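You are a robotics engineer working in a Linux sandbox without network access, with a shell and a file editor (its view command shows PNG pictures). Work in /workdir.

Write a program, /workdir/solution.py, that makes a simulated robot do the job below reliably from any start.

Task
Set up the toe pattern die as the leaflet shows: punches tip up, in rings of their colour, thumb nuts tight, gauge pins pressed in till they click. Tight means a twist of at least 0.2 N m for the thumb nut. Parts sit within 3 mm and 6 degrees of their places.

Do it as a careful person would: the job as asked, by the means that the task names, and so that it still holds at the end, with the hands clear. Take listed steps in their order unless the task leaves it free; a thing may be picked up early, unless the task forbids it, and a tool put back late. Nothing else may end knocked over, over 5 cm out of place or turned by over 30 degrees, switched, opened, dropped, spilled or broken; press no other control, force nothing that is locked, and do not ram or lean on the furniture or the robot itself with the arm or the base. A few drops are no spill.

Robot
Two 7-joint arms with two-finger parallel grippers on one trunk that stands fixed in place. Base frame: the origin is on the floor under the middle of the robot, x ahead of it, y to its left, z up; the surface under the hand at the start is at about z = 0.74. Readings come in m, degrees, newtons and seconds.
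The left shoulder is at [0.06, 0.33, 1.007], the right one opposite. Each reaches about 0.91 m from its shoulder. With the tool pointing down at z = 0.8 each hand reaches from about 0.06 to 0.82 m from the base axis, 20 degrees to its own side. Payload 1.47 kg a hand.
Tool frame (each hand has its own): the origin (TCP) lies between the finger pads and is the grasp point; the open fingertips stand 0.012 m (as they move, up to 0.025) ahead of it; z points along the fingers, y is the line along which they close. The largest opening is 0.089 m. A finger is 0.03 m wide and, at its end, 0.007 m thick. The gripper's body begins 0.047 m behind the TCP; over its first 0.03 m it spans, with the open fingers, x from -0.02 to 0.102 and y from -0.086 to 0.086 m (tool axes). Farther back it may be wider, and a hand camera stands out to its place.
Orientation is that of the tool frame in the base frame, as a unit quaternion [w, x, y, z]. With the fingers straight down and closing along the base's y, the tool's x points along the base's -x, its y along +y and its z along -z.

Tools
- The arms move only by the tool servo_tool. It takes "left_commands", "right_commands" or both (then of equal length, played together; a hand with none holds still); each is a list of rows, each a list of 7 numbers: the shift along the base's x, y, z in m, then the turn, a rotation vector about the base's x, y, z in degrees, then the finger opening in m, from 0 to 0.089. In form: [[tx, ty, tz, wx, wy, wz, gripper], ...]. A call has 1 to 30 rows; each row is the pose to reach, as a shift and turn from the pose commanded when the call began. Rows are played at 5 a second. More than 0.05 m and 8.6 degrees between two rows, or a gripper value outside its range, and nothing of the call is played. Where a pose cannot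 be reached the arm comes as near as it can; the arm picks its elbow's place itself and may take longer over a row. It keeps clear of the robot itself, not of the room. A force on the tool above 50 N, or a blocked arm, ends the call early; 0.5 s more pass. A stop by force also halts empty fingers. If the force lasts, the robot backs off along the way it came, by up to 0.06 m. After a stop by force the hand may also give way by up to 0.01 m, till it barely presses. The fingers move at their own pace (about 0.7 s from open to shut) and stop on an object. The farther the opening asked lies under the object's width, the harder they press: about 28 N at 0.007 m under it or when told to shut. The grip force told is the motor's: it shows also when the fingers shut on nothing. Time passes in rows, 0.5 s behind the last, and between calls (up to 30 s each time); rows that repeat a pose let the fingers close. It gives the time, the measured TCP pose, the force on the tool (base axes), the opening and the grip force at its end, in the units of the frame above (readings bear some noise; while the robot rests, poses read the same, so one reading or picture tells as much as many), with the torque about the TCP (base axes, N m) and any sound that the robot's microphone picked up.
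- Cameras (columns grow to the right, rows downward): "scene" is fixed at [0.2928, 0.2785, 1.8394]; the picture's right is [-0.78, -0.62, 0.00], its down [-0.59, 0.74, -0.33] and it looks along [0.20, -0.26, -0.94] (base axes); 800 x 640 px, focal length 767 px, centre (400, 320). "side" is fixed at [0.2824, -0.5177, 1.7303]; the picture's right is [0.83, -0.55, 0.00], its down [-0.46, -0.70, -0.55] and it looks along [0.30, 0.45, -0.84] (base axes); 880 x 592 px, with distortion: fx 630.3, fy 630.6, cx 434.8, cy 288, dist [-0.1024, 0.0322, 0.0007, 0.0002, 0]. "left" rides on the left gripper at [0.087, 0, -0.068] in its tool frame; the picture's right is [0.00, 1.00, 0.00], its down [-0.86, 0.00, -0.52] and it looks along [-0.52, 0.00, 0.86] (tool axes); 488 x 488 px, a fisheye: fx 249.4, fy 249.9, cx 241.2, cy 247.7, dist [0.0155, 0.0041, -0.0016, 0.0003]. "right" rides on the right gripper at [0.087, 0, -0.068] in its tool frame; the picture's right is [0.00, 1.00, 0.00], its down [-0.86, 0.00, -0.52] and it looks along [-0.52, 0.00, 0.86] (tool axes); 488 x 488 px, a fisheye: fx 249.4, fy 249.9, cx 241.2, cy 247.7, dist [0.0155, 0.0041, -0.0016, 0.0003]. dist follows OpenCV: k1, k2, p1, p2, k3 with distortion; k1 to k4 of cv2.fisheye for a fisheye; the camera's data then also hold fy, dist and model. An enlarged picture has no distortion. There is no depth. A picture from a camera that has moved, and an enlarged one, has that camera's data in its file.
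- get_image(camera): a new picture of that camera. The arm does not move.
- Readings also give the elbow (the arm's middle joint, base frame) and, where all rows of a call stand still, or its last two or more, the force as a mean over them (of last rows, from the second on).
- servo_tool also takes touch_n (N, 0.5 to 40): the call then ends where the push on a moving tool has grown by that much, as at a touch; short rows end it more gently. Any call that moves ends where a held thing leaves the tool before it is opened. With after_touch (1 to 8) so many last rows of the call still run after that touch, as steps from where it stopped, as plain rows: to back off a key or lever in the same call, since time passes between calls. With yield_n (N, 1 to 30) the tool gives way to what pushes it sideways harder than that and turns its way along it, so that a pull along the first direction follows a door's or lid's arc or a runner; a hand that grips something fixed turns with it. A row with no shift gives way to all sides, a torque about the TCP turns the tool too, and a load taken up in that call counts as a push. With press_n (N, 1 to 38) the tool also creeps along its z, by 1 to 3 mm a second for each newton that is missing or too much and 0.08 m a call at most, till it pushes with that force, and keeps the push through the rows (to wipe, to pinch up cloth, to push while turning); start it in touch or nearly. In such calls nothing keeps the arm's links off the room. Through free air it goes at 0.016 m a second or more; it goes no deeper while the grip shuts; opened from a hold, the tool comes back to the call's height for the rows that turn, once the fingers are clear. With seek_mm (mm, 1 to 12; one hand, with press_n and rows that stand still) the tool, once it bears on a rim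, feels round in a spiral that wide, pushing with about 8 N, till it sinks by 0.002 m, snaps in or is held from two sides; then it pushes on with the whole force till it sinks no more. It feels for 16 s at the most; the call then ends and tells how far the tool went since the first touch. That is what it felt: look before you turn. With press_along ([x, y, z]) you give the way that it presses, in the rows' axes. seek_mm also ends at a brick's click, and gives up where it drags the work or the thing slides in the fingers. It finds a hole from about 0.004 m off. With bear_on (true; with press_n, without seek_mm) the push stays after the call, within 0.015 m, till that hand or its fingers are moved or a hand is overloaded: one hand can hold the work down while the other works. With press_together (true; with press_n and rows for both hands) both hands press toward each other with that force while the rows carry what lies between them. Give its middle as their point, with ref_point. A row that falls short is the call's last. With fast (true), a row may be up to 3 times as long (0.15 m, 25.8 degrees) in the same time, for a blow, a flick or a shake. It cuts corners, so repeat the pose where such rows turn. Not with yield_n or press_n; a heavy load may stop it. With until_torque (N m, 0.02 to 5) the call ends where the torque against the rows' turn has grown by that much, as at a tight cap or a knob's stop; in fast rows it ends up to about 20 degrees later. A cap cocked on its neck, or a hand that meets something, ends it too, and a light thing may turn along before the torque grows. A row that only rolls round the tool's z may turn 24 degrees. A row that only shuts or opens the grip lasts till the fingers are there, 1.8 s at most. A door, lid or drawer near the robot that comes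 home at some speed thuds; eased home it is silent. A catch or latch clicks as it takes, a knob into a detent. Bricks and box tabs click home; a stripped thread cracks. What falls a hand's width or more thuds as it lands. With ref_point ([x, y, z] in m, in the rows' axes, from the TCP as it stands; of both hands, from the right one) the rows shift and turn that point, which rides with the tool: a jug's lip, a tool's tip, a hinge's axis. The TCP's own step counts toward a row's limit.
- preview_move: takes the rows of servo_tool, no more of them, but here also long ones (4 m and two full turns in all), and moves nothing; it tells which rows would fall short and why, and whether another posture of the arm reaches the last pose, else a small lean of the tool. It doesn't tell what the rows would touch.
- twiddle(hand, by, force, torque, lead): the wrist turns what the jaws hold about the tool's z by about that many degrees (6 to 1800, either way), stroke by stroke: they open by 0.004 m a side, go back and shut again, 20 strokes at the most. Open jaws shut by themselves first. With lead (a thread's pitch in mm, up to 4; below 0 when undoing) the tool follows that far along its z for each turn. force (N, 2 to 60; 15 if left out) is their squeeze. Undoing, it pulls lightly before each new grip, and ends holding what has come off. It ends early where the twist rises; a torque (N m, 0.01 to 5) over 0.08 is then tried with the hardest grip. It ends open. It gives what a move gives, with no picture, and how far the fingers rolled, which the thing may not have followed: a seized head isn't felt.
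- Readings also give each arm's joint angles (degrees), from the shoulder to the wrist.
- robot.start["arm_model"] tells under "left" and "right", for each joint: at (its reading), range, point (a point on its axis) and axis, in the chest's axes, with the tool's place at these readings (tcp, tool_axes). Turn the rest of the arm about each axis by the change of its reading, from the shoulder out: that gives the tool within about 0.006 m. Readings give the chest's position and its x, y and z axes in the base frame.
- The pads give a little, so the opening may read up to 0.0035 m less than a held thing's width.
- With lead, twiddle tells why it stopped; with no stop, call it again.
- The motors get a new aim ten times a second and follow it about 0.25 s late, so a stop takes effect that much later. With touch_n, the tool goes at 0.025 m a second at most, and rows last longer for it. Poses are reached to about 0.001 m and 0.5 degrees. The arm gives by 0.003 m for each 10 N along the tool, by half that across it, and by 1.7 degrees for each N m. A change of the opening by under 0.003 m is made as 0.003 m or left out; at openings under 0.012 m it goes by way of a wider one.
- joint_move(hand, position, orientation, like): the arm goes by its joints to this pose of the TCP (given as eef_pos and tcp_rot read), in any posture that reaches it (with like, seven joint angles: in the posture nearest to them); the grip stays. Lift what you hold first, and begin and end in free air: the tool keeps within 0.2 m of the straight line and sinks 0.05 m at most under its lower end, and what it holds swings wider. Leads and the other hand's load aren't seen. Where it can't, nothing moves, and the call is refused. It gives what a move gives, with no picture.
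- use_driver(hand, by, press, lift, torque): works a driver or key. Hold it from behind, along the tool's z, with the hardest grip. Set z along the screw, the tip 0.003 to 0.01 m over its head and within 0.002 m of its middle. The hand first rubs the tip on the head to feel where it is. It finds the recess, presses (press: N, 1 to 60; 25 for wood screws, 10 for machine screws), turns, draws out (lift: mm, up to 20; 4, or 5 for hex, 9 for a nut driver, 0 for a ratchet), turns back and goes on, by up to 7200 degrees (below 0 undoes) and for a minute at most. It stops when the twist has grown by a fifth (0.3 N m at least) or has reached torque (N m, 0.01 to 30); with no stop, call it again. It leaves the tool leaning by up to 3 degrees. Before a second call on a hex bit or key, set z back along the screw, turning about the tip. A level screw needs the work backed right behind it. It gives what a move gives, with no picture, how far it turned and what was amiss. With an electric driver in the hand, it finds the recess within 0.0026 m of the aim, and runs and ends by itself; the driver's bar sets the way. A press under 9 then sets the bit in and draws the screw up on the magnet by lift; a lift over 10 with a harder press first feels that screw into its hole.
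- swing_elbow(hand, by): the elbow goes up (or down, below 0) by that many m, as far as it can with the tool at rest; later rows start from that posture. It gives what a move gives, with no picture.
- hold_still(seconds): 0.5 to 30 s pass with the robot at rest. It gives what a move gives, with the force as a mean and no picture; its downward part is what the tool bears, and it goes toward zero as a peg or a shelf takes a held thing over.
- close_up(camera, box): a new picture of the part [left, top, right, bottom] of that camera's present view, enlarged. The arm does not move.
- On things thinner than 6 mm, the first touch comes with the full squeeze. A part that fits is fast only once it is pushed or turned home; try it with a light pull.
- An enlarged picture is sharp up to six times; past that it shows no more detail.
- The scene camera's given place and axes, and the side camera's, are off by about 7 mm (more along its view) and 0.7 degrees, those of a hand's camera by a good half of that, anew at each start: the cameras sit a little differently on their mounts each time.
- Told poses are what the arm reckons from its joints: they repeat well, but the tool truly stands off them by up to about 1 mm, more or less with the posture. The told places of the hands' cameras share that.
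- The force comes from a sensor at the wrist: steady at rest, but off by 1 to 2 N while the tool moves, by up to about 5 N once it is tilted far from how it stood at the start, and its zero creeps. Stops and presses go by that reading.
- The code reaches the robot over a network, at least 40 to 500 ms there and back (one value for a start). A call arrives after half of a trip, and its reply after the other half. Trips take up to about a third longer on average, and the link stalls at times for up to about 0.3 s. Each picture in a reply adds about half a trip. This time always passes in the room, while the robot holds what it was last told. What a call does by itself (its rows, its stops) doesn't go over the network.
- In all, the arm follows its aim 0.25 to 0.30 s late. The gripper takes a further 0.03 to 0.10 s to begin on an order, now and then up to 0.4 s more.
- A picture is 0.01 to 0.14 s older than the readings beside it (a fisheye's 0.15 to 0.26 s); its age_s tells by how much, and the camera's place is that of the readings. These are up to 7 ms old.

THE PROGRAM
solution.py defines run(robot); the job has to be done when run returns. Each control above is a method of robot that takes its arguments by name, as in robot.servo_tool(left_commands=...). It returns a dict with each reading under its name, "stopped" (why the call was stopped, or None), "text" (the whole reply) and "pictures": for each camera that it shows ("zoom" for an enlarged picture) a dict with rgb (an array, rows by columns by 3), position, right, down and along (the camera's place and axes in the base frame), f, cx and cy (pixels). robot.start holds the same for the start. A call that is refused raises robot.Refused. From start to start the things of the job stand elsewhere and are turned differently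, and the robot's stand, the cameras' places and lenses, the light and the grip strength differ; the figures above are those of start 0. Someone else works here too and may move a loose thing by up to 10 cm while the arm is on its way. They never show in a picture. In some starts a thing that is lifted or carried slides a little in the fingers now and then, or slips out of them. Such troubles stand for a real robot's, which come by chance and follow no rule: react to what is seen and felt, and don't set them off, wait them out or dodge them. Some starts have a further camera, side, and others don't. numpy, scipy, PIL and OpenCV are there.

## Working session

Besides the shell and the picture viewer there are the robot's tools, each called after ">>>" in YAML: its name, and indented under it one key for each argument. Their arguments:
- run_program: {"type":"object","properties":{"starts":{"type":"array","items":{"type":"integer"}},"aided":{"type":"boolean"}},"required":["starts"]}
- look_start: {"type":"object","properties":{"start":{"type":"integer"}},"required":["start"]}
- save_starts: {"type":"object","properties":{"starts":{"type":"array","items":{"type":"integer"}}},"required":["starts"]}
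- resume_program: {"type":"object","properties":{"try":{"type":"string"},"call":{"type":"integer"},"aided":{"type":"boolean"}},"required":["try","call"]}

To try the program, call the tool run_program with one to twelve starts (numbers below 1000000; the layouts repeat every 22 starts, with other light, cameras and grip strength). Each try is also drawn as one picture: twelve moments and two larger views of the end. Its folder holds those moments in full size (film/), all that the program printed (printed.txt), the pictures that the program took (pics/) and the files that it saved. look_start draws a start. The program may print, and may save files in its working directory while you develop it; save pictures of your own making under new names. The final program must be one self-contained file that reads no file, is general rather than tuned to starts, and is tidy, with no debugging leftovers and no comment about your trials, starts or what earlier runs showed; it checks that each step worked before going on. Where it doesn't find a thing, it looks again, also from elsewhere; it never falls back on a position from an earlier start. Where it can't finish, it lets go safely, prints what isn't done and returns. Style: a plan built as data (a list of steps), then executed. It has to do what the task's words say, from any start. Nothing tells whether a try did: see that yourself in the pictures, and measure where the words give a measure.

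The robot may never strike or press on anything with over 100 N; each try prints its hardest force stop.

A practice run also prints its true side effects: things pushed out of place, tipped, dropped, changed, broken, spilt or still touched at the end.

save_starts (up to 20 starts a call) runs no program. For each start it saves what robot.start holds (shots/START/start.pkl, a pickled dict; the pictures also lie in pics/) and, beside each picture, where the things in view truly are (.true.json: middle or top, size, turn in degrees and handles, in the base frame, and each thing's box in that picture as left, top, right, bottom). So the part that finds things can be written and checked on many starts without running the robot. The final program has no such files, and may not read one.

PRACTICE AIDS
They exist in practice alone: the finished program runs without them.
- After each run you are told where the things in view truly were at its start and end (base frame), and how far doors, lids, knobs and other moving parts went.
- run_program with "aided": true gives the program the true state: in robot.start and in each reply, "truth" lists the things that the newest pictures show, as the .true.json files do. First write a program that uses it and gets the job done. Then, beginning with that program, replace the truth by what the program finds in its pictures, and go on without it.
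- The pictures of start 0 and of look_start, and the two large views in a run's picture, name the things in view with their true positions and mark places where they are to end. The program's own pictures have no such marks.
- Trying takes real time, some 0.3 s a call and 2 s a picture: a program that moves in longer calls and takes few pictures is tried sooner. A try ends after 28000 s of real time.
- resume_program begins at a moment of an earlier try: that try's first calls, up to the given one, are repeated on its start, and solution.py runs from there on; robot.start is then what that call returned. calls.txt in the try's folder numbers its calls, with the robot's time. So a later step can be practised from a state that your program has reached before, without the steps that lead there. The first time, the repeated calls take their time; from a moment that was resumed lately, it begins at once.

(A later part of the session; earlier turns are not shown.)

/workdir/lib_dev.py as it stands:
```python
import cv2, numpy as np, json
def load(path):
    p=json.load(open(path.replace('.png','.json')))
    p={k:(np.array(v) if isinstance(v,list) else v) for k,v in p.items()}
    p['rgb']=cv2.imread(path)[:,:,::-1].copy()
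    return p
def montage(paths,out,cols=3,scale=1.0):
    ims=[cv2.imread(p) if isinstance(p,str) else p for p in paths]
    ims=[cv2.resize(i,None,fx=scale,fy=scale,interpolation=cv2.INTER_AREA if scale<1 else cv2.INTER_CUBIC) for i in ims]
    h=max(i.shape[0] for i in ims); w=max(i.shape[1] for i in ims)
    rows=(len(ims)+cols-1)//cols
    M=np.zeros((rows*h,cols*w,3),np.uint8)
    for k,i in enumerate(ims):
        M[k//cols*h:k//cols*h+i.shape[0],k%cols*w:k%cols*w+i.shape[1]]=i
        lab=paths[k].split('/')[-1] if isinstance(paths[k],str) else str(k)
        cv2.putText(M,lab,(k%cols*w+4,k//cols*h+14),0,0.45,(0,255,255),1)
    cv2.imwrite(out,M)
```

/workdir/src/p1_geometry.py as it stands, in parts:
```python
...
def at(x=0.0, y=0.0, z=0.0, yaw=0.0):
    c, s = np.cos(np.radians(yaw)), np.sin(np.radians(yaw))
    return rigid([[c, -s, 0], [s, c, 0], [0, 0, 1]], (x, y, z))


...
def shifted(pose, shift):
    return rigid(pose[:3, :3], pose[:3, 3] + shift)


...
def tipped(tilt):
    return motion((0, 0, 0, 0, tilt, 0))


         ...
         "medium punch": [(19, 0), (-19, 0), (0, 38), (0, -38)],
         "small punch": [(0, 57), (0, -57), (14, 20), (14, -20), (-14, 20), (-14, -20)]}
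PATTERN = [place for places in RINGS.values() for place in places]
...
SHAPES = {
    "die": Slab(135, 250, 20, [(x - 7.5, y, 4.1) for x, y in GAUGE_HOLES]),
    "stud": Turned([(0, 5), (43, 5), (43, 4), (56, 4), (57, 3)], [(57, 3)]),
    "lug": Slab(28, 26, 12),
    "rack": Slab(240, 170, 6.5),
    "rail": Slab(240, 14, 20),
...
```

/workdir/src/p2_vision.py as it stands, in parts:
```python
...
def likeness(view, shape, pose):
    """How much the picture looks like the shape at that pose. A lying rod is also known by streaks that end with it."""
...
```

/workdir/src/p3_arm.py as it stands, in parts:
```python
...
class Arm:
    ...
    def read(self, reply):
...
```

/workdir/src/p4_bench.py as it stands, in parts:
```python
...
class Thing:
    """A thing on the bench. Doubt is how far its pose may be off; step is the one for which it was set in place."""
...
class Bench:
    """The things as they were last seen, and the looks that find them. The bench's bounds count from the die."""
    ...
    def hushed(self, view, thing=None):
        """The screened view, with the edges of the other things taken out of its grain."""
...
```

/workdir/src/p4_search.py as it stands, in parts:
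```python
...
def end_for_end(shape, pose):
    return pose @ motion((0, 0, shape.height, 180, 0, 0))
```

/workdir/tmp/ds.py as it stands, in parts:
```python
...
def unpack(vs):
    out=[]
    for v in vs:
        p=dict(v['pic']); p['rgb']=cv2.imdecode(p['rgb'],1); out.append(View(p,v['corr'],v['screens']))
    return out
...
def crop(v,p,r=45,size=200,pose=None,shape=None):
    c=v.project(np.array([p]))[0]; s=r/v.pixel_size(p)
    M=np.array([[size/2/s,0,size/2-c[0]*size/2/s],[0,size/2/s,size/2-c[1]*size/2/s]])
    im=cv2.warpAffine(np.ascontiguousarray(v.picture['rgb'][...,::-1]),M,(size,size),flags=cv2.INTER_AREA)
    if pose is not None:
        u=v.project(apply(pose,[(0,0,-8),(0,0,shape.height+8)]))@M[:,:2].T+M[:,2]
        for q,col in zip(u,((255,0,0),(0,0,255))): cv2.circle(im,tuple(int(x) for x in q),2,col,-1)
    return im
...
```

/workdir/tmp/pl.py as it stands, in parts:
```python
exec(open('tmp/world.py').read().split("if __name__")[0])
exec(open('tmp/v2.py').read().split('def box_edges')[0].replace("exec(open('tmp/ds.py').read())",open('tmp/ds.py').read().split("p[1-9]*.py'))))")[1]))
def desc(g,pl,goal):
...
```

View /workdir/tmp/m.png

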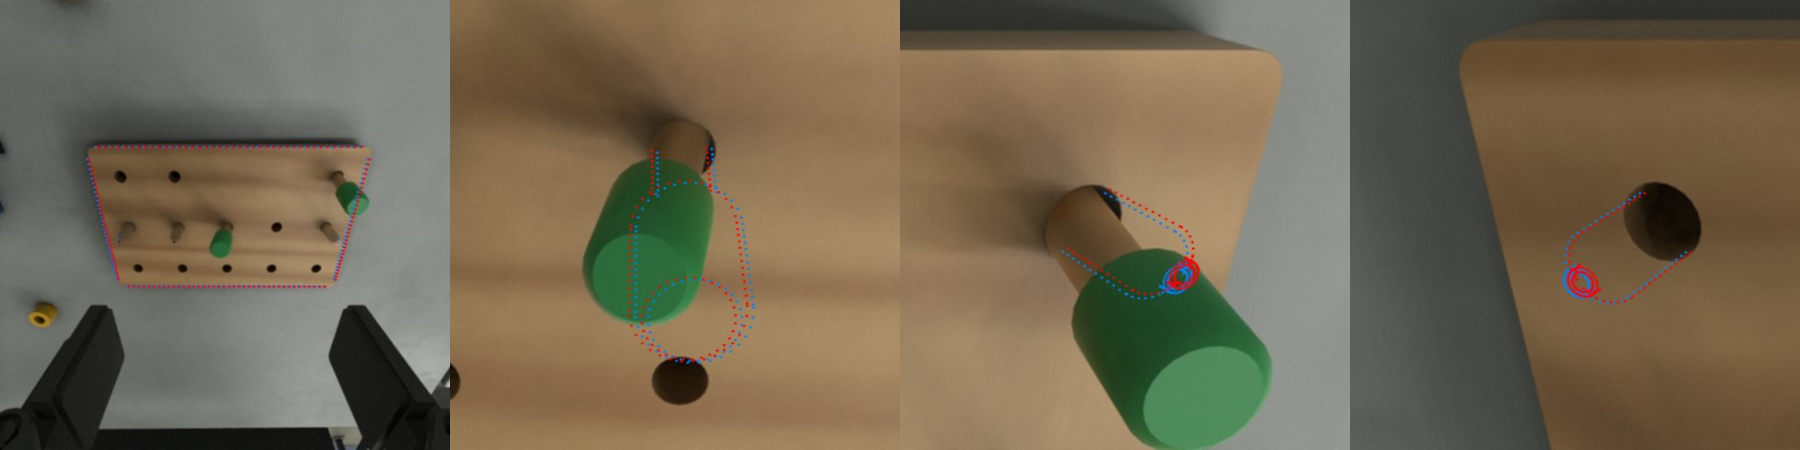

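```bash
cd /workdir; export OMP_NUM_THREADS=1; show(){ awk -v a=$2 -v b=$3 '/^  #[0-9]+/{n=substr($1,2)+0} n>=a&&n<=b' runs/$1/log.txt | grep -v "aim err" | cut -c1-${4:-230}; }; show 029_start2022 511 516 150; show 029_start2022 545 585 130 | grep -E "sighting|touch|>>"; python3 - <<'EOF'
exec(open('tmp/ds.py').read())
fs=[f for f in sorted(glob.glob('runs/029_start2022/look*.pkl')) if 549<int(f[-8:-4])<640 or 1560<int(f[-8:-4])<1600]
ims=[]; c=np.array([552,-49,744.]); T=at(*c,-90)@tipped(90)@at(z=-20); sh=SHAPES['small punch']
for f in fs:
    d=pickle.load(open(f,'rb'))
    if np.linalg.norm(d['place']-c[:2])>20: continue
    b=Bench(Thing(k,p,dd) for k,p,dd,_ in d['things'])
    for v in unpack(d['views']):
        h=b.hushed(v); sc=max(likeness(h,sh,shifted(P,(dx,dy,0))) for P in (T,end_for_end(sh,T)) for dx in (-1,0,1) for dy in (-2,0,2))
        im=crop(v,c,35,240); cv2.putText(im,f"{f[-8:-4]} {sc:.2f}",(3,15),0,.5,(0,255,255)); ims.append(im)
ims+= [ims[0]*0]*(-len(ims)%6)
cv2.imwrite('tmp/m.png',np.vstack([np.hstack(ims[k:k+6]) for k in range(0,len(ims),6)]))
EOF
```

```text
  #511 close_up {'camera': 'right', 'box': [191, 164, 295, 274]}
  -- sighting small punch 0.37 at [546.9, -63.9, 744.1] tilt 90 yaw -106
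  -- sighting small punch 0.16 at [546.5, -64.0, 744.0] tilt 90 yaw 74
>> found small punch [547.0, -64.0, 744.0] tilt 90
==== state f511 at call 511, real 869 s, cpu 108 s
  #512 t1111 servo r 24  p[460.1, -329.9, 1039.7] g88.4 F[0.2, 0.6, 0.5] j[1, -37, -1, 149, -1, 37, 1] ey-0.34 
  #513 t1116 servo l 18  p[540.0, -103.4, 811.7] g0.0 F[-0.2, 0.8, 0.3] j[54, 45, -17, 78, 14, 58, -45] ey0.14 
  #514 t1118 servo l 10 {'touch_n': 5} p[540.5, -103.7, 766.5] g0.0 F[0.1, 0.4, 0.4] j[53, 49, -15, 79, 14, 53, -46] ey0.13 
  #515 t1122 servo l 13 {'touch_n': 8} p[534.8, -73.8, 766.7] g0.0 F[-0.3, 0.3, 0.2] j[53, 44, -16, 87, 14, 49, -48] ey0.14 
>> Setback: the hands cannot get at the small punch
  #516 t1124 servo l 3  p[534.8, -74.0, 766.8] g3.9 F[-0.1, 0.4, 0.1] j[53, 44, -16, 87, 14, 49, -48] ey0.14 
  -- sighting small punch 0.10 at [472.9, -131.9, 744.0] tilt 90 yaw 160
  -- sighting small punch 0.09 at [472.9, -131.9, 744.0] tilt 90 yaw -20
>> found small punch [548.0, -50.0, 744.0] tilt 90
  #548 t1209 servo l 10 {'touch_n': 5} p[539.6, -90.1, 766.7] g0.0 F[0.2, 0.0, 0.0] j[55, 48, -18, 82, 17, 52, -58] ey0.13 
  #549 t1213 servo l 13 {'touch_n': 8} p[539.5, -60.0, 766.8] g0.0 F[0.2, -0.3, 0.5] j[54, 44, -19, 89, 17, 49, -60] ey0.15 
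>> Setback: the hands cannot get at the small punch
  -- sighting small punch 0.22 at [565.1, 20.8, 778.0] tilt 20 yaw 144
  -- sighting small punch 0.21 at [552.8, -47.5, 744.0] tilt 90 yaw -96
  -- sighting small punch 0.19 at [472.0, -130.8, 744.0] tilt 90 yaw -21
  -- sighting small punch -0.02 at [563.0, 20.0, 778.4] tilt 21 yaw 144
  -- sighting small punch 0.11 at [554.0, -48.7, 744.0] tilt 90 yaw -98
  -- sighting small punch 0.07 at [554.2, -49.0, 744.0] tilt 90 yaw 90
```

View /workdir/tmp/m.png

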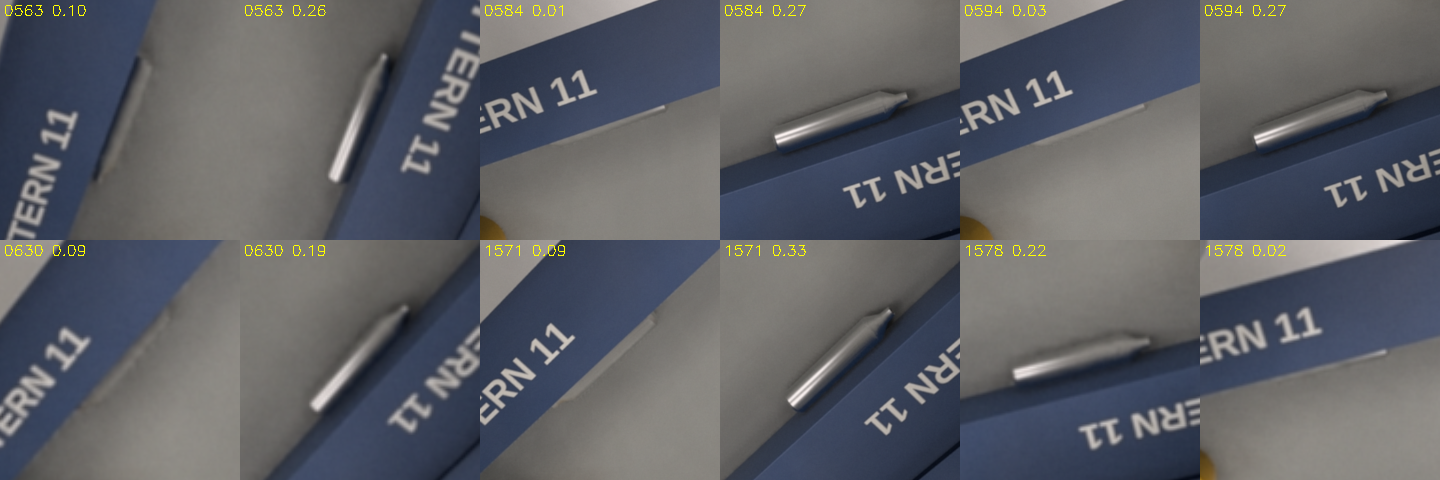

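```bash
cd /workdir && wc -l src/*.py && cat build.sh && cat src/p1_geometry.py src/p2_vision.py
```

```text
    57 src/base0.py
     1 src/cfg.py
    83 src/dev.py
    91 src/devrun.py
   287 src/p1_geometry.py
   351 src/p2_vision.py
   287 src/p3_arm.py
   280 src/p4_bench.py
    83 src/p4_search.py
   272 src/p5_planner.py
   450 src/p6_job.py
    19 src/p7_main.py
    11 src/probe1.py
  2272 total
#!/bin/bash
# usage: build.sh [extra dev files...]
cd /workdir; for f in src/p[1-9]_*.py "$@"; do cat $f; done > solution.py; python3 -m pyflakes solution.py 2>/dev/null; python3 -c "import ast;ast.parse(open('solution.py').read())"
"""Sets up the toe pattern die as its leaflet shows.

Lengths are in millimetres and angles in degrees; poses are 4 x 4 matrices in the base frame.
Every thing has its origin in the middle of its underside, with z up.
"""
import re
from collections import namedtuple
from contextlib import suppress
from functools import cached_property, lru_cache
from itertools import cycle, product

import cv2
import numpy as np
from scipy.ndimage import maximum_filter1d
from scipy.optimize import least_squares
from scipy.spatial.transform import Rotation


# ---------------------------------------------------------------- poses

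def rigid(rotation, position):
    pose = np.eye(4)
    pose[:3, :3], pose[:3, 3] = rotation, position
    return pose


def at(x=0.0, y=0.0, z=0.0, yaw=0.0):
    c, s = np.cos(np.radians(yaw)), np.sin(np.radians(yaw))
    return rigid([[c, -s, 0], [s, c, 0], [0, 0, 1]], (x, y, z))


def motion(step):
    """The pose made of a shift step[:3] and a rotation vector step[3:]."""
    return rigid(cv2.Rodrigues(np.radians(np.asarray(step[3:], float)))[0], step[:3])


def inverse(pose):
    return rigid(pose[:3, :3].T, -pose[:3, :3].T @ pose[:3, 3])


def apply(pose, points):
    return np.asarray(points, float) @ pose[:3, :3].T + pose[:3, 3]


def shifted(pose, shift):
    return rigid(pose[:3, :3], pose[:3, 3] + shift)


def raised(pose, height):
    return shifted(pose, (0, 0, height))


def yaw_of(pose):
    """How far a thing is turned on the bench. Things that lie tilted are kept with their y axis level."""
    return np.degrees(np.arctan2(-pose[..., 0, 1], pose[..., 1, 1]))


def heading_of(tool):
    return wrapped(yaw_of(tool) + 180)


def tilt_of(pose):
    return np.degrees(np.arccos(np.clip(pose[..., 2, 2], -1, 1)))


def wrapped(angle):
    return (angle + 180) % 360 - 180


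def apart(a, b):
    """The level distance between two poses."""
    return np.hypot(*(a[:2, 3] - b[:2, 3]))


def tipped(tilt):
    return motion((0, 0, 0, 0, tilt, 0))


UPRIGHT, LEANING, LYING, FLIPPED = 0, 23, 90, 180


def stance_of(pose):
    return 90 * round(tilt_of(pose) / 90)


def tool_pose(position, heading, lean=0.0, roll=0.0):
    """Heading is the bearing of the hand's camera; lean swings the fingers toward that side."""
    return at(*position, heading) @ tipped(-lean) @ motion((0, 0, 0, 180 + roll, 0, 0))


def attitude_of(tool):
    """Heading, lean and roll of a tool pose."""
    return Rotation.from_matrix(tool[:3, :3] * (1, -1, -1)).as_euler("ZYX", degrees=True) * (1, -1, 1)


# ---------------------------------------------------------------- shapes

def circle(x, y, z, radius, count=24):
    """Points and tangents of a level circle."""
    angle = (np.arange(count) + 0.5) * 2 * np.pi / count
    out = np.column_stack([np.cos(angle), np.sin(angle), np.zeros(count)])
    return (x, y, z) + radius * out, np.cross((0, 0, 1), out)


def line(start, end, count):
    along = np.subtract(end, start, dtype=float)
    return np.linspace(start, end, count), np.tile(along / np.linalg.norm(along), (count, 1))


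def joined(curves):
    return np.vstack([c[0] for c in curves]), np.vstack([c[1] for c in curves])


def box_distance(points, low, high):
    outside = np.maximum(low - points, points - high)
    return np.linalg.norm(np.maximum(outside, 0), axis=-1) + np.minimum(outside.max(-1), 0)


class Slab:
    """A flat box, long along its y, with circles (x, y, radius) on its top. Dim sides merge with its shadow."""

    slender = False

    def __init__(self, width, length, height, circles=(), dim_sides=False):
        self.width, self.length, self.height, self.circles = width, length, height, circles
        self.dim_sides = dim_sides
        self.low = np.array([-width / 2, -length / 2, 0])
        self.high = np.array([width / 2, length / 2, height])
        self.bearings = np.array(list(product(np.linspace(5 - width / 2, width / 2 - 5, 5),
                                              np.linspace(5 - length / 2, length / 2 - 5, 17), [0])))

    def outline(self, eye):
        """Points and tangents of the edges that show from eye."""
        curves = [circle(x, y, self.height, radius, 16) for x, y, radius in self.circles]
        for axis, side in product((0, 1), (-1, 1)):
            ends = np.zeros((2, 3))
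            ends[:, axis] = side * self.high[axis]
            ends[:, 1 - axis] = 8 - self.high[1 - axis], self.high[1 - axis] - 8
            count, tall = 20 + int(self.high[1 - axis] / 5), self.height > 10
            side_shows = side * eye[axis] > self.high[axis] and not self.dim_sides
            if side_shows:
                curves.append(line(*ends, count // 4 if tall else count))
            if tall or not side_shows:
                curves.append(line(*(ends + (0, 0, self.height)), count))
        return joined(curves)

    def distance(self, points):
        return box_distance(points, self.low, self.high)


class Turned:
    """A round thing with a profile of corners (z, radius) from its foot up, and circles (z, radius) on its ends."""

    def __init__(self, profile, circles):
        self.height, self.radius = np.max(profile, axis=0)
        self.corners, self.circles = np.array([(0, 0), *profile, (self.height, 0)], float), circles
        self.sides = np.diff(self.corners, axis=0)
        self.slender = self.height > 4 * self.radius
        self.width = 2 * self.radius
        self.drums = [(z, z + rise, radius) for (z, radius), (rise, flare) in zip(self.corners, self.sides)
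                      if rise > 7 and not flare]
        self.low = np.array([-self.radius, -self.radius, 0])
        self.high = np.array([self.radius, self.radius, self.height])
        along = np.linspace(2, self.height - 2, 12)
        self.bearings = np.array([(0, 0, 0), (0, 0, self.height), *zip(np.interp(along, *self.corners.T), 0 * along, along)])

    def outline(self, eye):
        """Points and tangents of the edges that show from eye."""
        away = max(np.hypot(eye[0], eye[1]), 1e-6)
        toward = np.array([eye[0], eye[1], 0]) / away
        across = np.cross((0, 0, 1), toward)
        curves = [circle(0, 0, z, radius, 32) for z, radius in self.circles
                  if (eye[2] > self.height if z else eye[2] < 0)]
        for (z, radius), below, above in zip(self.corners[1:], self.sides, self.sides[1:]):
            points, tangents = circle(0, 0, z, radius, 32)
            out = away * (points @ toward) / radius - radius
            facing = [rise * out > flare * (eye[2] - z) for rise, flare in (below, above)]
            curves.append((points[facing[0] != facing[1]], tangents[facing[0] != facing[1]]))
            rise, flare = above
            k = (radius + (eye[2] - z) * flare / rise) / away if rise > 1.5 else 1
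            for side in (-1, 1) if abs(k) < 1 else ():
                out = k * toward + side * np.sqrt(1 - k * k) * across
                curves.append(line(radius * out + (0, 0, z), (radius + flare) * out + (0, 0, z + rise), 3 + int(rise / 2)))
        points, tangents = joined(curves)
        way = eye - points
        way /= np.linalg.norm(way, axis=1, keepdims=True)
        shown = self.distance(points[:, None] + np.arange(1, 25)[:, None] * way[:, None]).min(1) > -0.4
        return points[shown], tangents[shown]

    def streaks(self, eye):
        """Points and tangents of lines along the side that faces eye, as the light mirrored in it draws them."""
        curves = []
        for turn in np.arctan2(eye[1], eye[0]) + np.array([-0.6, 0, 0.6]):
            out = np.array([np.cos(turn), np.sin(turn), 0])
            curves += [line(radius * out + (0, 0, z), (radius + flare) * out + (0, 0, z + rise), 3 + int(rise / 2))
                       for (z, radius), (rise, flare) in zip(self.corners, self.sides) if rise > 1.5]
        return joined(curves)

    def distance(self, points):
        away, z = np.hypot(points[..., 0], points[..., 1]), points[..., 2]
        offsets = np.stack([z, away], -1)[..., None, :] - self.corners[:-1]
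        along = np.clip((offsets * self.sides).sum(-1) / (self.sides ** 2).sum(-1), 0, 1)
        distance = np.linalg.norm(offsets - along[..., None] * self.sides, axis=-1).min(-1)
        return np.where(away < np.interp(z, *self.corners.T), -distance, distance)


class Stand:
    """The leaflet on its tent-shaped stand; the origin is the middle of its front foot."""

    low, high = np.array([0, -210, 0]), np.array([290, 210, 262])

    def outline(self, _):
        corners = [(0, -210, 0), (0, 210, 0), (145, 210, 262), (145, -210, 262)]
        return joined([line(corners[k - 1], corners[k], 50) for k in range(4)])

    def distance(self, points):
        x, y, z = points.T
        return np.maximum(0.875 * (abs(x - 145) - 145) + 0.484 * z, abs(y) - 210)


def punch_shape(tip):
    return Turned([(0, 3.3), (0.8, 4), (33, 4), (38, tip), (40, tip)], [(40, tip), (40, tip - 0.45)])


# ---------------------------------------------------------------- the parts and the plan

TABLE = 740.0
PITCH, SHANK = 1.25, 8
TWIST, TIGHT = 0.32, 0.22
STUDS = [(0, 82), (0, -82)]
GAUGE_HOLES = [(55, 45), (55, -45)]
RINGS = {"large punch": [(0, 0)],
         "medium punch": [(19, 0), (-19, 0), (0, 38), (0, -38)],
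         "small punch": [(0, 57), (0, -57), (14, 20), (14, -20), (-14, 20), (-14, -20)]}
PATTERN = [place for places in RINGS.values() for place in places]
SLOTS = list(product((-40, 0, 40), (-80, -40, 0, 40, 80)))
SLOT_FLOOR = 5.0
STUD_LINE = at(-7.5, 0, 20)

SHAPES = {
    "die": Slab(135, 250, 20, [(x - 7.5, y, 4.1) for x, y in GAUGE_HOLES]),
    "stud": Turned([(0, 5), (43, 5), (43, 4), (56, 4), (57, 3)], [(57, 3)]),
    "lug": Slab(28, 26, 12),
    "rack": Slab(240, 170, 6.5),
    "rail": Slab(240, 14, 20),
    "block": Slab(120, 200, 18, dim_sides=True),
    "leaflet": Stand(),
    "backing plate": Slab(56, 196, 4, [(x, y, 5.5) for x, y in STUDS]),
    "punch holder": Slab(56, 196, 18, [(x, y, 5.5) for x, y in STUDS]
                         + [(x, y, radius) for x, y in PATTERN for radius in (4.3, 7.35)]),
    "stripper plate": Slab(56, 196, 6, [(x, y, 5.5) for x, y in STUDS] + [(x, y, 4.8) for x, y in PATTERN]),
    "large punch": punch_shape(3.42),
    "medium punch": punch_shape(2.45),
    "small punch": punch_shape(1.5),
    "spring": Turned([(0, 10.5), (16, 10.5)], [(16, 10.5), (16, 5.6), (0, 10.5), (0, 5.6)]),
    "thumb nut": Turned([(0, 9), (7.8, 9), (7.8, 14.3), (15.8, 14.3), (18, 13.7)],
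                        [(18, 13.7), (18, 4.3), (0, 9), (0, 4.3)]),
    "gauge pin": Turned([(0, 3.7), (0.4, 4), (39.5, 4), (39.5, 7), (61, 7), (63, 5.5)], [(63, 5.5)]),
}
PLATES = {"stripper plate": "red", "backing plate": "dark", "punch holder": "light"}
STANDING_IN_BLOCK = (*RINGS, "gauge pin")
LYING_LOOSE = ("spring", "thumb nut")

# bite: how far below its top the fingertips take a part; guide: the thing that its place is measured from;
# the heights of its foot over the die: seat at the end, rest when let down, drop at most when let go,
# mouth where it starts to go in; push: the force with which it is pushed in before it is let go.
Handling = namedtuple("Handling", "bite guide seat rest drop mouth push", defaults=[0])
HANDLING = {
    "backing plate": Handling(8, "die", 0, 0, 9, 57),
    "punch holder": Handling(15, "die", 4, 4, 10, 57),
    **{kind: Handling(17, "punch holder", 4, 4, 15, 22) for kind in RINGS},
    "spring": Handling(12, "die", 22, 22, 38, 57),
    "stripper plate": Handling(11, "die", 38, 38, 40, 57),
    "thumb nut": Handling(11, "die", 44, 52, 52, 57),
    "gauge pin": Handling(18, "die", -12.5, -12.5, -5, 0, push=19),
}

Step = namedtuple("Step", "kind place finish", defaults=[None])
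PLAN = [
    Step("backing plate", (0, 0)),
    Step("punch holder", (0, 0)),
    *[Step(kind, place) for kind, places in RINGS.items() for place in places],
    *[Step("spring", place) for place in STUDS],
    Step("stripper plate", (0, 0)),
    *[Step("thumb nut", place, "screw_tight") for place in STUDS],
    *[Step("gauge pin", place, "press_home") for place in GAUGE_HOLES],
]

# ---------------------------------------------------------------- the hand's shape

def finger_length(gap):
    """How far the fingertips stand ahead of the TCP."""
    return np.interp(gap, (0, 8, 20, 40, 56, 70, 89), (24.4, 25.1, 25.5, 24.2, 22.2, 18.8, 12.4))


def open_gap(width):
    return width + (16 if width > 10 else 12)


def release_gap(width):
    return width + (8 if width > 10 else 5)


def hand_boxes(gap):
    """The gripper as boxes (low corner, high corner) in the tool frame; the last three are its camera and wrist."""
    tip, inner = finger_length(gap), gap / 2
    finger = [((-12, inner, tip - 3), (12, inner + 7, tip)),
              ((-15, inner, tip - 38), (15, inner + 7, tip - 3)),
              ((-6, inner + 7, tip - 38), (6, inner + 11, tip - 9)),
              ((-16, inner, tip - 52), (16, inner + 18, tip - 38)),
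              ((-19, inner / 2, -77), (19, min(inner + 42, 86), tip - 52))]
    mirrored = [((a[0], -b[1], a[2]), (b[0], -a[1], b[2])) for a, b in finger]
    rest = [((-21, -55, -77), (21, 55, -47)), ((-39, -55, -160), (39, 55, -77)),
            ((70, -17, -88), (104, 17, -50)), ((30, -10, -150), (100, 10, -88)),
            ((-48, -48, -300), (48, 48, -160))]
    return np.array(finger + mirrored + rest, float)


def box_points(low, high, spacing):
    """Points spread over a box's faces."""
    axes = [np.linspace(a, b, 2 + int((b - a) / spacing)) for a, b in zip(low, high)]
    grid = np.stack(np.meshgrid(*axes), -1).reshape(-1, 3)
    return grid[((grid == low) | (grid == high)).any(1)]


# ---------------------------------------------------------------- pictures

class View:
    """A picture with its camera. Screens are boxes (pose, low, high) that hide what lies behind them."""

    def __init__(self, picture, correction=np.eye(4), screens=()):
        self.picture, self.screens = picture, list(screens)
        self.rgb = picture["rgb"].astype(np.float32)
        u, _, v = np.linalg.svd(np.column_stack([picture[axis] for axis in ("right", "down", "along")]))
        self.told = rigid(u @ v, 1000 * np.asarray(picture["position"]))
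        self.pose = self.told @ correction
        self.size = np.array(self.rgb.shape[1::-1])

    def pixels(self, local):
        """Array coordinates of points given in the camera's frame."""
        lens = self.picture
        x, y, z = np.moveaxis(local, -1, 0)
< truncated lines 361-368 >
...          if "dist" in lens:
                k1, k2, p1, p2, k3 = lens["dist"]
                r2 = np.minimum(u * u + v * v, 1.5)
                scale = np.polyval([k3, k2, k1, 1], r2)
                u, v = (u * scale + 2 * p1 * u * v + p2 * (r2 + 2 * u * u),
                        v * scale + 2 * p2 * u * v + p1 * (r2 + 2 * v * v))
        return np.stack([u * lens["f"] + lens["cx"], v * lens.get("fy", lens["f"]) + lens["cy"]], -1) - 0.5

    def project(self, points):
        return self.pixels(apply(inverse(self.pose), points))

    def pixel_size(self, point):
        return np.linalg.norm(point - self.pose[:3, 3]) / self.picture["f"]

    def sees(self, points):
        pixels = self.project(points)
        seen = ((pixels > 3) & (pixels < self.size - 4)).all(-1)
        if self.picture.get("model") == "fisheye":
            seen &= np.linalg.norm(pixels - self.size / 2, axis=-1) < self.size.min() / 2
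        for pose, low, high in self.screens:
            eye = apply(inverse(pose), self.pose[:3, 3])
            way = apply(inverse(pose), points) - eye + 1e-9
            a, b = (low - eye) / way, (high - eye) / way
            enter, leave = np.minimum(a, b).max(-1), np.maximum(a, b).min(-1)
            seen &= ~((enter < leave) & (enter > 0) & (enter < 0.995))
        return seen

    def colours(self, points):
        return sample(self.rgb, self.project(points))

    def trace(self, points, tangents):
        """Where a curve lies in the picture, and its normals there."""
        pixels = self.project(points)
        along = self.project(points + 0.05 * tangents) - pixels
        along /= np.linalg.norm(along, axis=1, keepdims=True) + 1e-12
        return pixels, along[:, ::-1] * (-1, 1)

    def edges(self, pixels, normals, reach):
        """The offset of the strongest edge within reach along each normal; NaN where there is none."""
        steps = np.arange(-reach - 2.5, reach + 2.75, 0.5)
        across = pixels[:, None] + steps[:, None] * normals[:, None]
        sideways = (normals[:, ::-1] * (-1, 1))[:, None]
        profile = sum(sample(self.rgb, across + k * sideways) for k in (-1, 0, 1)) / 3
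        slope = np.linalg.norm(cv2.filter2D(profile, -1, np.array([[-1, -3, -4, 0, 4, 3, 1]]) / 13), axis=-1)
        row, peak = np.arange(len(pixels)), slope[:, 5:-5].argmax(1) + 5
        a, b, c = (slope[row, peak + k] for k in (-1, 0, 1))
        offset = steps[peak] + 0.25 * (a - c) / np.minimum(a - 2 * b + c, -1e-6)
        return np.where((b >= a) & (b >= c) & (b > 2.5), offset, np.nan)

    @cached_property
    def grain(self):
        """The picture's structure tensor, which tells for any direction how clearly an edge runs in it."""
        smooth = cv2.GaussianBlur(np.sqrt(self.rgb + 8), None, 0.8)
        du, dv = (cv2.Sobel(smooth, -1, *axis) / 8 for axis in ((1, 0), (0, 1)))
        tensor = np.dstack([(a * b).sum(-1) for a, b in ((du, du), (du, dv), (dv, dv))])
        return cv2.GaussianBlur(tensor / (tensor[..., :1] + tensor[..., 2:] + 0.01), None, 1.0)


def sample(image, pixels):
    flat = np.asarray(pixels, np.float32).reshape(-1, 2)
    grid = np.pad(flat, ((0, -len(flat) % 1024), (0, 0))).reshape(-1, 1024, 2)
    values = cv2.remap(image, grid, None, cv2.INTER_LINEAR, borderMode=cv2.BORDER_REPLICATE)
    return values.reshape(-1, *image.shape[2:])[:len(flat)].reshape(*pixels.shape[:-1], *image.shape[2:])


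def shown_outline(view, shape, pose):
    """The part of a shape's outline that the view shows, in the shape's own frame."""
    points, tangents = shape.outline(apply(inverse(pose), view.pose[:3, 3]))
    seen = view.sees(apply(pose, points))
    return points[seen], tangents[seen]


def alignment(grain, pixels, normals):
    """For each pixel, from 1 where an edge runs square to its normal to -1 where one runs along it."""
    u, v = normals.T
    return (sample(grain, pixels) * np.column_stack([u * u - v * v, 4 * u * v, v * v - u * u])).sum(-1)


def alignments(view, pose, points, tangents):
    """The pixels and alignments of those points of a curve, given in the frame of the pose, that are in sight."""
    seen = view.sees(apply(pose, points))
    if seen.sum() < 12:
        return None, np.zeros(1)
    pixels, normals = view.trace(apply(pose, points[seen]), tangents[seen] @ pose[:3, :3].T)
    return pixels, alignment(view.grain, pixels, normals)


def clarity(view, pose, points, tangents):
    """How clearly edges run along the two less clear quarters of a curve. Grain and lettering give about 0."""
    pixels, scores = alignments(view, pose, points, tangents)
    if pixels is None:
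        return 0.0
    offsets = pixels - pixels.mean(0)
    quarters = (offsets @ np.linalg.svd(offsets, full_matrices=False)[2].T > 0) @ (1, 2)
    return np.mean(sorted(scores[quarters == k].mean() for k in set(quarters))[:2]) * min(len(pixels) / 50, 1)


def likeness(view, shape, pose):
    """How much the picture looks like the shape at that pose. A lying rod is also known by streaks that end with it."""
    eye = apply(inverse(pose), view.pose[:3, 3])
    outline = clarity(view, pose, *shape.outline(eye))
    if not shape.slender or stance_of(pose) != LYING:
        return outline
    points, tangents = shape.streaks(eye)
    short = points[:, 2] < 11
    beyond = [alignments(view, pose, points[short] + (0, 0, z), tangents[short])[1].mean() for z in (-15, shape.height + 3)]
    return (outline + clarity(view, pose, points, tangents)) / 2 - max(0, *beyond) / 4


def pivot(shape, pose):
    """A level frame in the middle of a shape's top."""
    return at(*apply(pose, (0, 0, shape.high[2])), yaw_of(pose))


def nudged(shape, pose, step):
    """The pose of a shape moved by a step (as in motion) in the frame of its pivot."""
    return pivot(shape, pose) @ motion(step) @ inverse(pivot(shape, pose)) @ pose


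def snap(views, shape, pose, spans):
    """Of a grid of steps within spans, the one that best lays the outline on edges, and its spacing in pixels."""
    top, pixel = pivot(shape, pose), views[0].pixel_size(pose[:3, 3])
    lever = np.radians(np.linalg.norm(shape.high))
    extent = np.array(spans, float) * (1, 1, 1, lever, lever, lever)
    spacing = 1.5 * pixel
    while np.prod(2 * np.ceil(extent / spacing) + 1) > 5000:
        spacing *= 1.15
    grid = np.array(list(product(*(np.linspace(-span, span, 2 * int(n) + 1)
                                   for span, n in zip(spans, np.ceil(extent / spacing))))))
    turns = Rotation.from_rotvec(grid[:, 3:], degrees=True).as_matrix().transpose(0, 2, 1)
    score, blur = -1e-9 * abs(grid).sum(1), max(1.0, 0.5 * spacing / pixel)
    for view in views:
        points, tangents = (a[::1 + len(a) // 200] for a in shown_outline(view, shape, pose))
        if len(points) >= 12:
            pixels = view.project(apply(top, apply(inverse(top) @ pose, points) @ turns + grid[:, None, :3]))
            _, normals = view.trace(apply(pose, points), tangents @ pose[:3, :3].T)
            smooth = cv2.GaussianBlur(np.sqrt(view.rgb + 8), None, blur)
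            slope = np.linalg.norm(sample(smooth, pixels + blur * normals) - sample(smooth, pixels - blur * normals), axis=-1)
            score += (slope / (slope + 0.8)).mean(1)
    return grid[score.argmax()], spacing / pixel


def misses(view, shape, guess, step, reach):
    """How far the view's edges lie off the outline at guess moved by step, and how the outline moves with the step."""
    pose = nudged(shape, guess, step)
    points, tangents = shown_outline(view, shape, pose)
    if len(points) < 12:
        return np.zeros((0, 7))
    pixels, normals = view.trace(apply(pose, points), tangents @ pose[:3, :3].T)
    slopes = [((view.project(apply(nudged(shape, guess, step + 0.01 * unit), points)) - pixels) * normals).sum(1) / 0.01
              for unit in np.eye(6)]
    return np.column_stack([np.nan_to_num(view.edges(pixels, normals, reach), nan=1e3), *slopes])


Fit = namedtuple("Fit", "pose support shown")


def fit(views, shape, guess, doubts, *searches):
    """The pose near guess that lays the shape's outline on the edges in the views.

    Doubts are the likely errors of guess, and each search the spans within which the shape is first sought,
    both as steps. Support is the share of the outline in sight that lies on an edge, shown the count of its points.
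    """
    step, spacing = np.zeros(6), 2.0
    for spans in searches:
        change, spacing = snap(views, shape, nudged(shape, guess, step), spans)
        step = step + change
    stiffness = (np.array(doubts, float) + 1e-3) ** -2
    pixel = views[0].pixel_size(guess[:3, 3])
    for reach in (max(3.0, 1.5 * spacing), max(2.0, 0.7 * spacing), 2.0, 1.5):
        rows = np.vstack([misses(view, shape, guess, step, reach) for view in views])
        if not len(rows):
            return Fit(guess, 0.0, 0)
        miss, slopes, change = rows[:, 0], rows[:, 1:], np.zeros(6)
        noise = len(rows) * (0.04 ** 2 + (0.012 / pixel) ** 2)
        for _ in range(10):
            weight = 1 / (1 + ((miss - slopes @ change) / max(0.35, reach / 5)) ** 2) / noise
            change = np.linalg.solve(slopes.T * weight @ slopes + np.diag(stiffness),
                                     slopes.T * weight @ miss - stiffness * step)
        step = step + change
    return Fit(nudged(shape, guess, step), (abs(miss - slopes @ change) < 0.6 + 0.08 / pixel).mean(), len(rows))


def calibration(views, shape, guess):
    """How a hand's camera sits off its told place, and the pose of a slab on the bench that its views show.

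    Also gives how many of the views bear them out.
    """
    corners = [(x, y, shape.height) for x in (-60, 60) for y in (-115, 0, 115)]
    likely = np.array([5, 5, 9, 0.6, 0.6, 0.6, 20, 20, 0.05, 0.1, 0.1, 1])

    def offsets(steps):
        points = apply(guess @ motion(steps[6:]), corners)
        return np.concatenate([(view.pixels(apply(inverse(view.told @ motion(steps[:6])), points)) - seen).ravel()
                               * 2 * support ** 6 for view, seen, support in sightings] + [steps / likely])

    steps = np.zeros(12)
    for span in (18, 6):
        sightings = []
        for view in views:
            view.pose = view.told @ motion(steps[:6])
            found = fit([view], shape, guess @ motion(steps[6:]), (10, 10, 5, 1, 1, 2),
                        (span, span, 0, 0, 0, 2), (span / 2, span / 2, span, 0, 0, 0))
            sightings.append((view, view.project(apply(found.pose, corners)), found.support))
        steps = least_squares(offsets, steps).x
    return motion(steps[:6]), guess @ motion(steps[6:]), sum(support > 0.8 for _, _, support in sightings)


# ---------------------------------------------------------------- finding things on the bench

CELL = 2.0
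BENCH = np.stack(np.meshgrid(np.arange(170, 1050, CELL), np.arange(-750, 700, CELL), indexing="ij"), -1)


def cell_of(points):
    """The rows and columns of the bench's cells under the points."""
    cells = np.clip(np.round((points[..., :2] - BENCH[0, 0]) / CELL), 0, np.array(BENCH.shape[:2]) - 1).astype(int)
    return cells[..., 0], cells[..., 1]


def ramp(value, low, high):
    return np.clip((value - low) / (high - low), 0, 1)


def hues(rgb):
    """How much each colour, given relative to the bench's grey, looks like each material."""
    r, g, b = np.moveaxis(rgb, -1, 0)
    total = r + g + b + 0.15
    warm, red, yellow = (r - b) / total, (r - g) / total, (np.minimum(r, g) - b) / total
    plain = 1 - ramp(rgb.max(-1) - rgb.min(-1), 0.15, 0.3)
    return {"blue": ramp(-warm, 0.08, 0.16) * ramp(total, 0.9, 1.3),
            "red": ramp(red, 0.2, 0.3) * (1 - ramp(yellow, 0.08, 0.14)),
            "wood": ramp(warm, 0.06, 0.12) * (1 - ramp(red, 0.2, 0.3)) * (1 - ramp(yellow, 0.16, 0.22)),
            "yellow": ramp(yellow, 0.13, 0.2) * ramp(red, -0.05, 0.0),
            "green": ramp(-red, 0.1, 0.2) * ramp(g - b, 0.0, 0.1),
            "dark": (1 - ramp(total, 1.6, 2.4)) * plain,
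            "light": ramp(total, 1.5, 4.5) * plain}


class TopView:
    """Whole pictures laid together onto the level plane at height z."""

    def __init__(self, views, z):
        points = np.dstack([BENCH, np.full(BENCH.shape[:2], z)])
        layers, weights = [], []
        for view in views:
            seen = view.sees(points[::2, ::2]).repeat(2, 0).repeat(2, 1)[:len(points), :points.shape[1]]
            rgb = view.colours(points)
            middle = seen & (BENCH[..., 0] < 750) & (abs(BENCH[..., 1]) < 500)
            layers.append(hues(rgb / (np.median(rgb[middle], axis=0) + 1) if middle.any() else rgb))
            weights.append(seen * (500 / np.linalg.norm(points - view.pose[:3, 3], axis=-1)) ** 6)
        total = sum(weights)
        self.hue = {name: sum(layer[name] * weight for layer, weight in zip(layers, weights)) / (total + 1e-9)
                    for name in layers[0]}
        self.hue["light"][total == 0] = 0.5

    def slabs(self, shape, hue, z, allowed):
        """The likeliest poses for a slab of that hue whose middle lies in the allowed cells."""
        half = int((np.hypot(shape.width, shape.length) / 2 + 12) / CELL)
        cells = np.dstack([*np.mgrid[-half:half + 1, -half:half + 1] * CELL, np.zeros((2 * half + 1,) * 2)])
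        yaws, scores = range(-90, 90, 5), []
        for yaw in yaws:
            local = apply(at(yaw=-yaw), cells)
            out = (abs(local[..., :2]) - shape.high[:2]).max(-1)
            holes = np.zeros(out.shape, bool)
            for x, y, radius in shape.circles:
                holes |= np.hypot(local[..., 0] - x, local[..., 1] - y) < min(radius, 5.5)
            face, around = (out < 0) & ~holes, (out > 2) & (out < 12)
            kernel = face / face.sum() - around / around.sum()
            if hue == "light":
                kernel = 0.5 * kernel + 2 * (face / face.sum() - holes / holes.sum())
            scores.append(cv2.filter2D(self.hue[hue].astype(np.float32), -1, kernel.astype(np.float32)))
        score, turn = np.max(scores, 0) * allowed, np.argmax(scores, 0)
        poses = []
        while len(poses) < 3 and score.max() > 0.25:
            cell = np.unravel_index(score.argmax(), score.shape)
            poses.append(at(*BENCH[cell], z, yaws[turn[cell]]))
            score[np.linalg.norm(BENCH - BENCH[cell], axis=-1) < 30] = 0
        return poses

    def spots(self, hue, allowed):
        """The middles (x, y) of the small patches of that hue, the largest first."""
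        mask = cv2.morphologyEx((self.hue[hue] > 0.4).astype(np.uint8), cv2.MORPH_CLOSE, np.ones((3, 3)))
        _, _, stats, middles = cv2.connectedComponentsWithStats(mask)
        found = [(area, BENCH[int(row + 0.5), int(column + 0.5)])
                 for (_, _, width, height, area), (column, row) in zip(stats[1:], middles[1:])
                 if area * CELL ** 2 > 60 and max(width, height) * CELL < 75 and allowed[int(row), int(column)]]
        return [place for _, place in sorted(found, key=lambda item: -item[0])]
```

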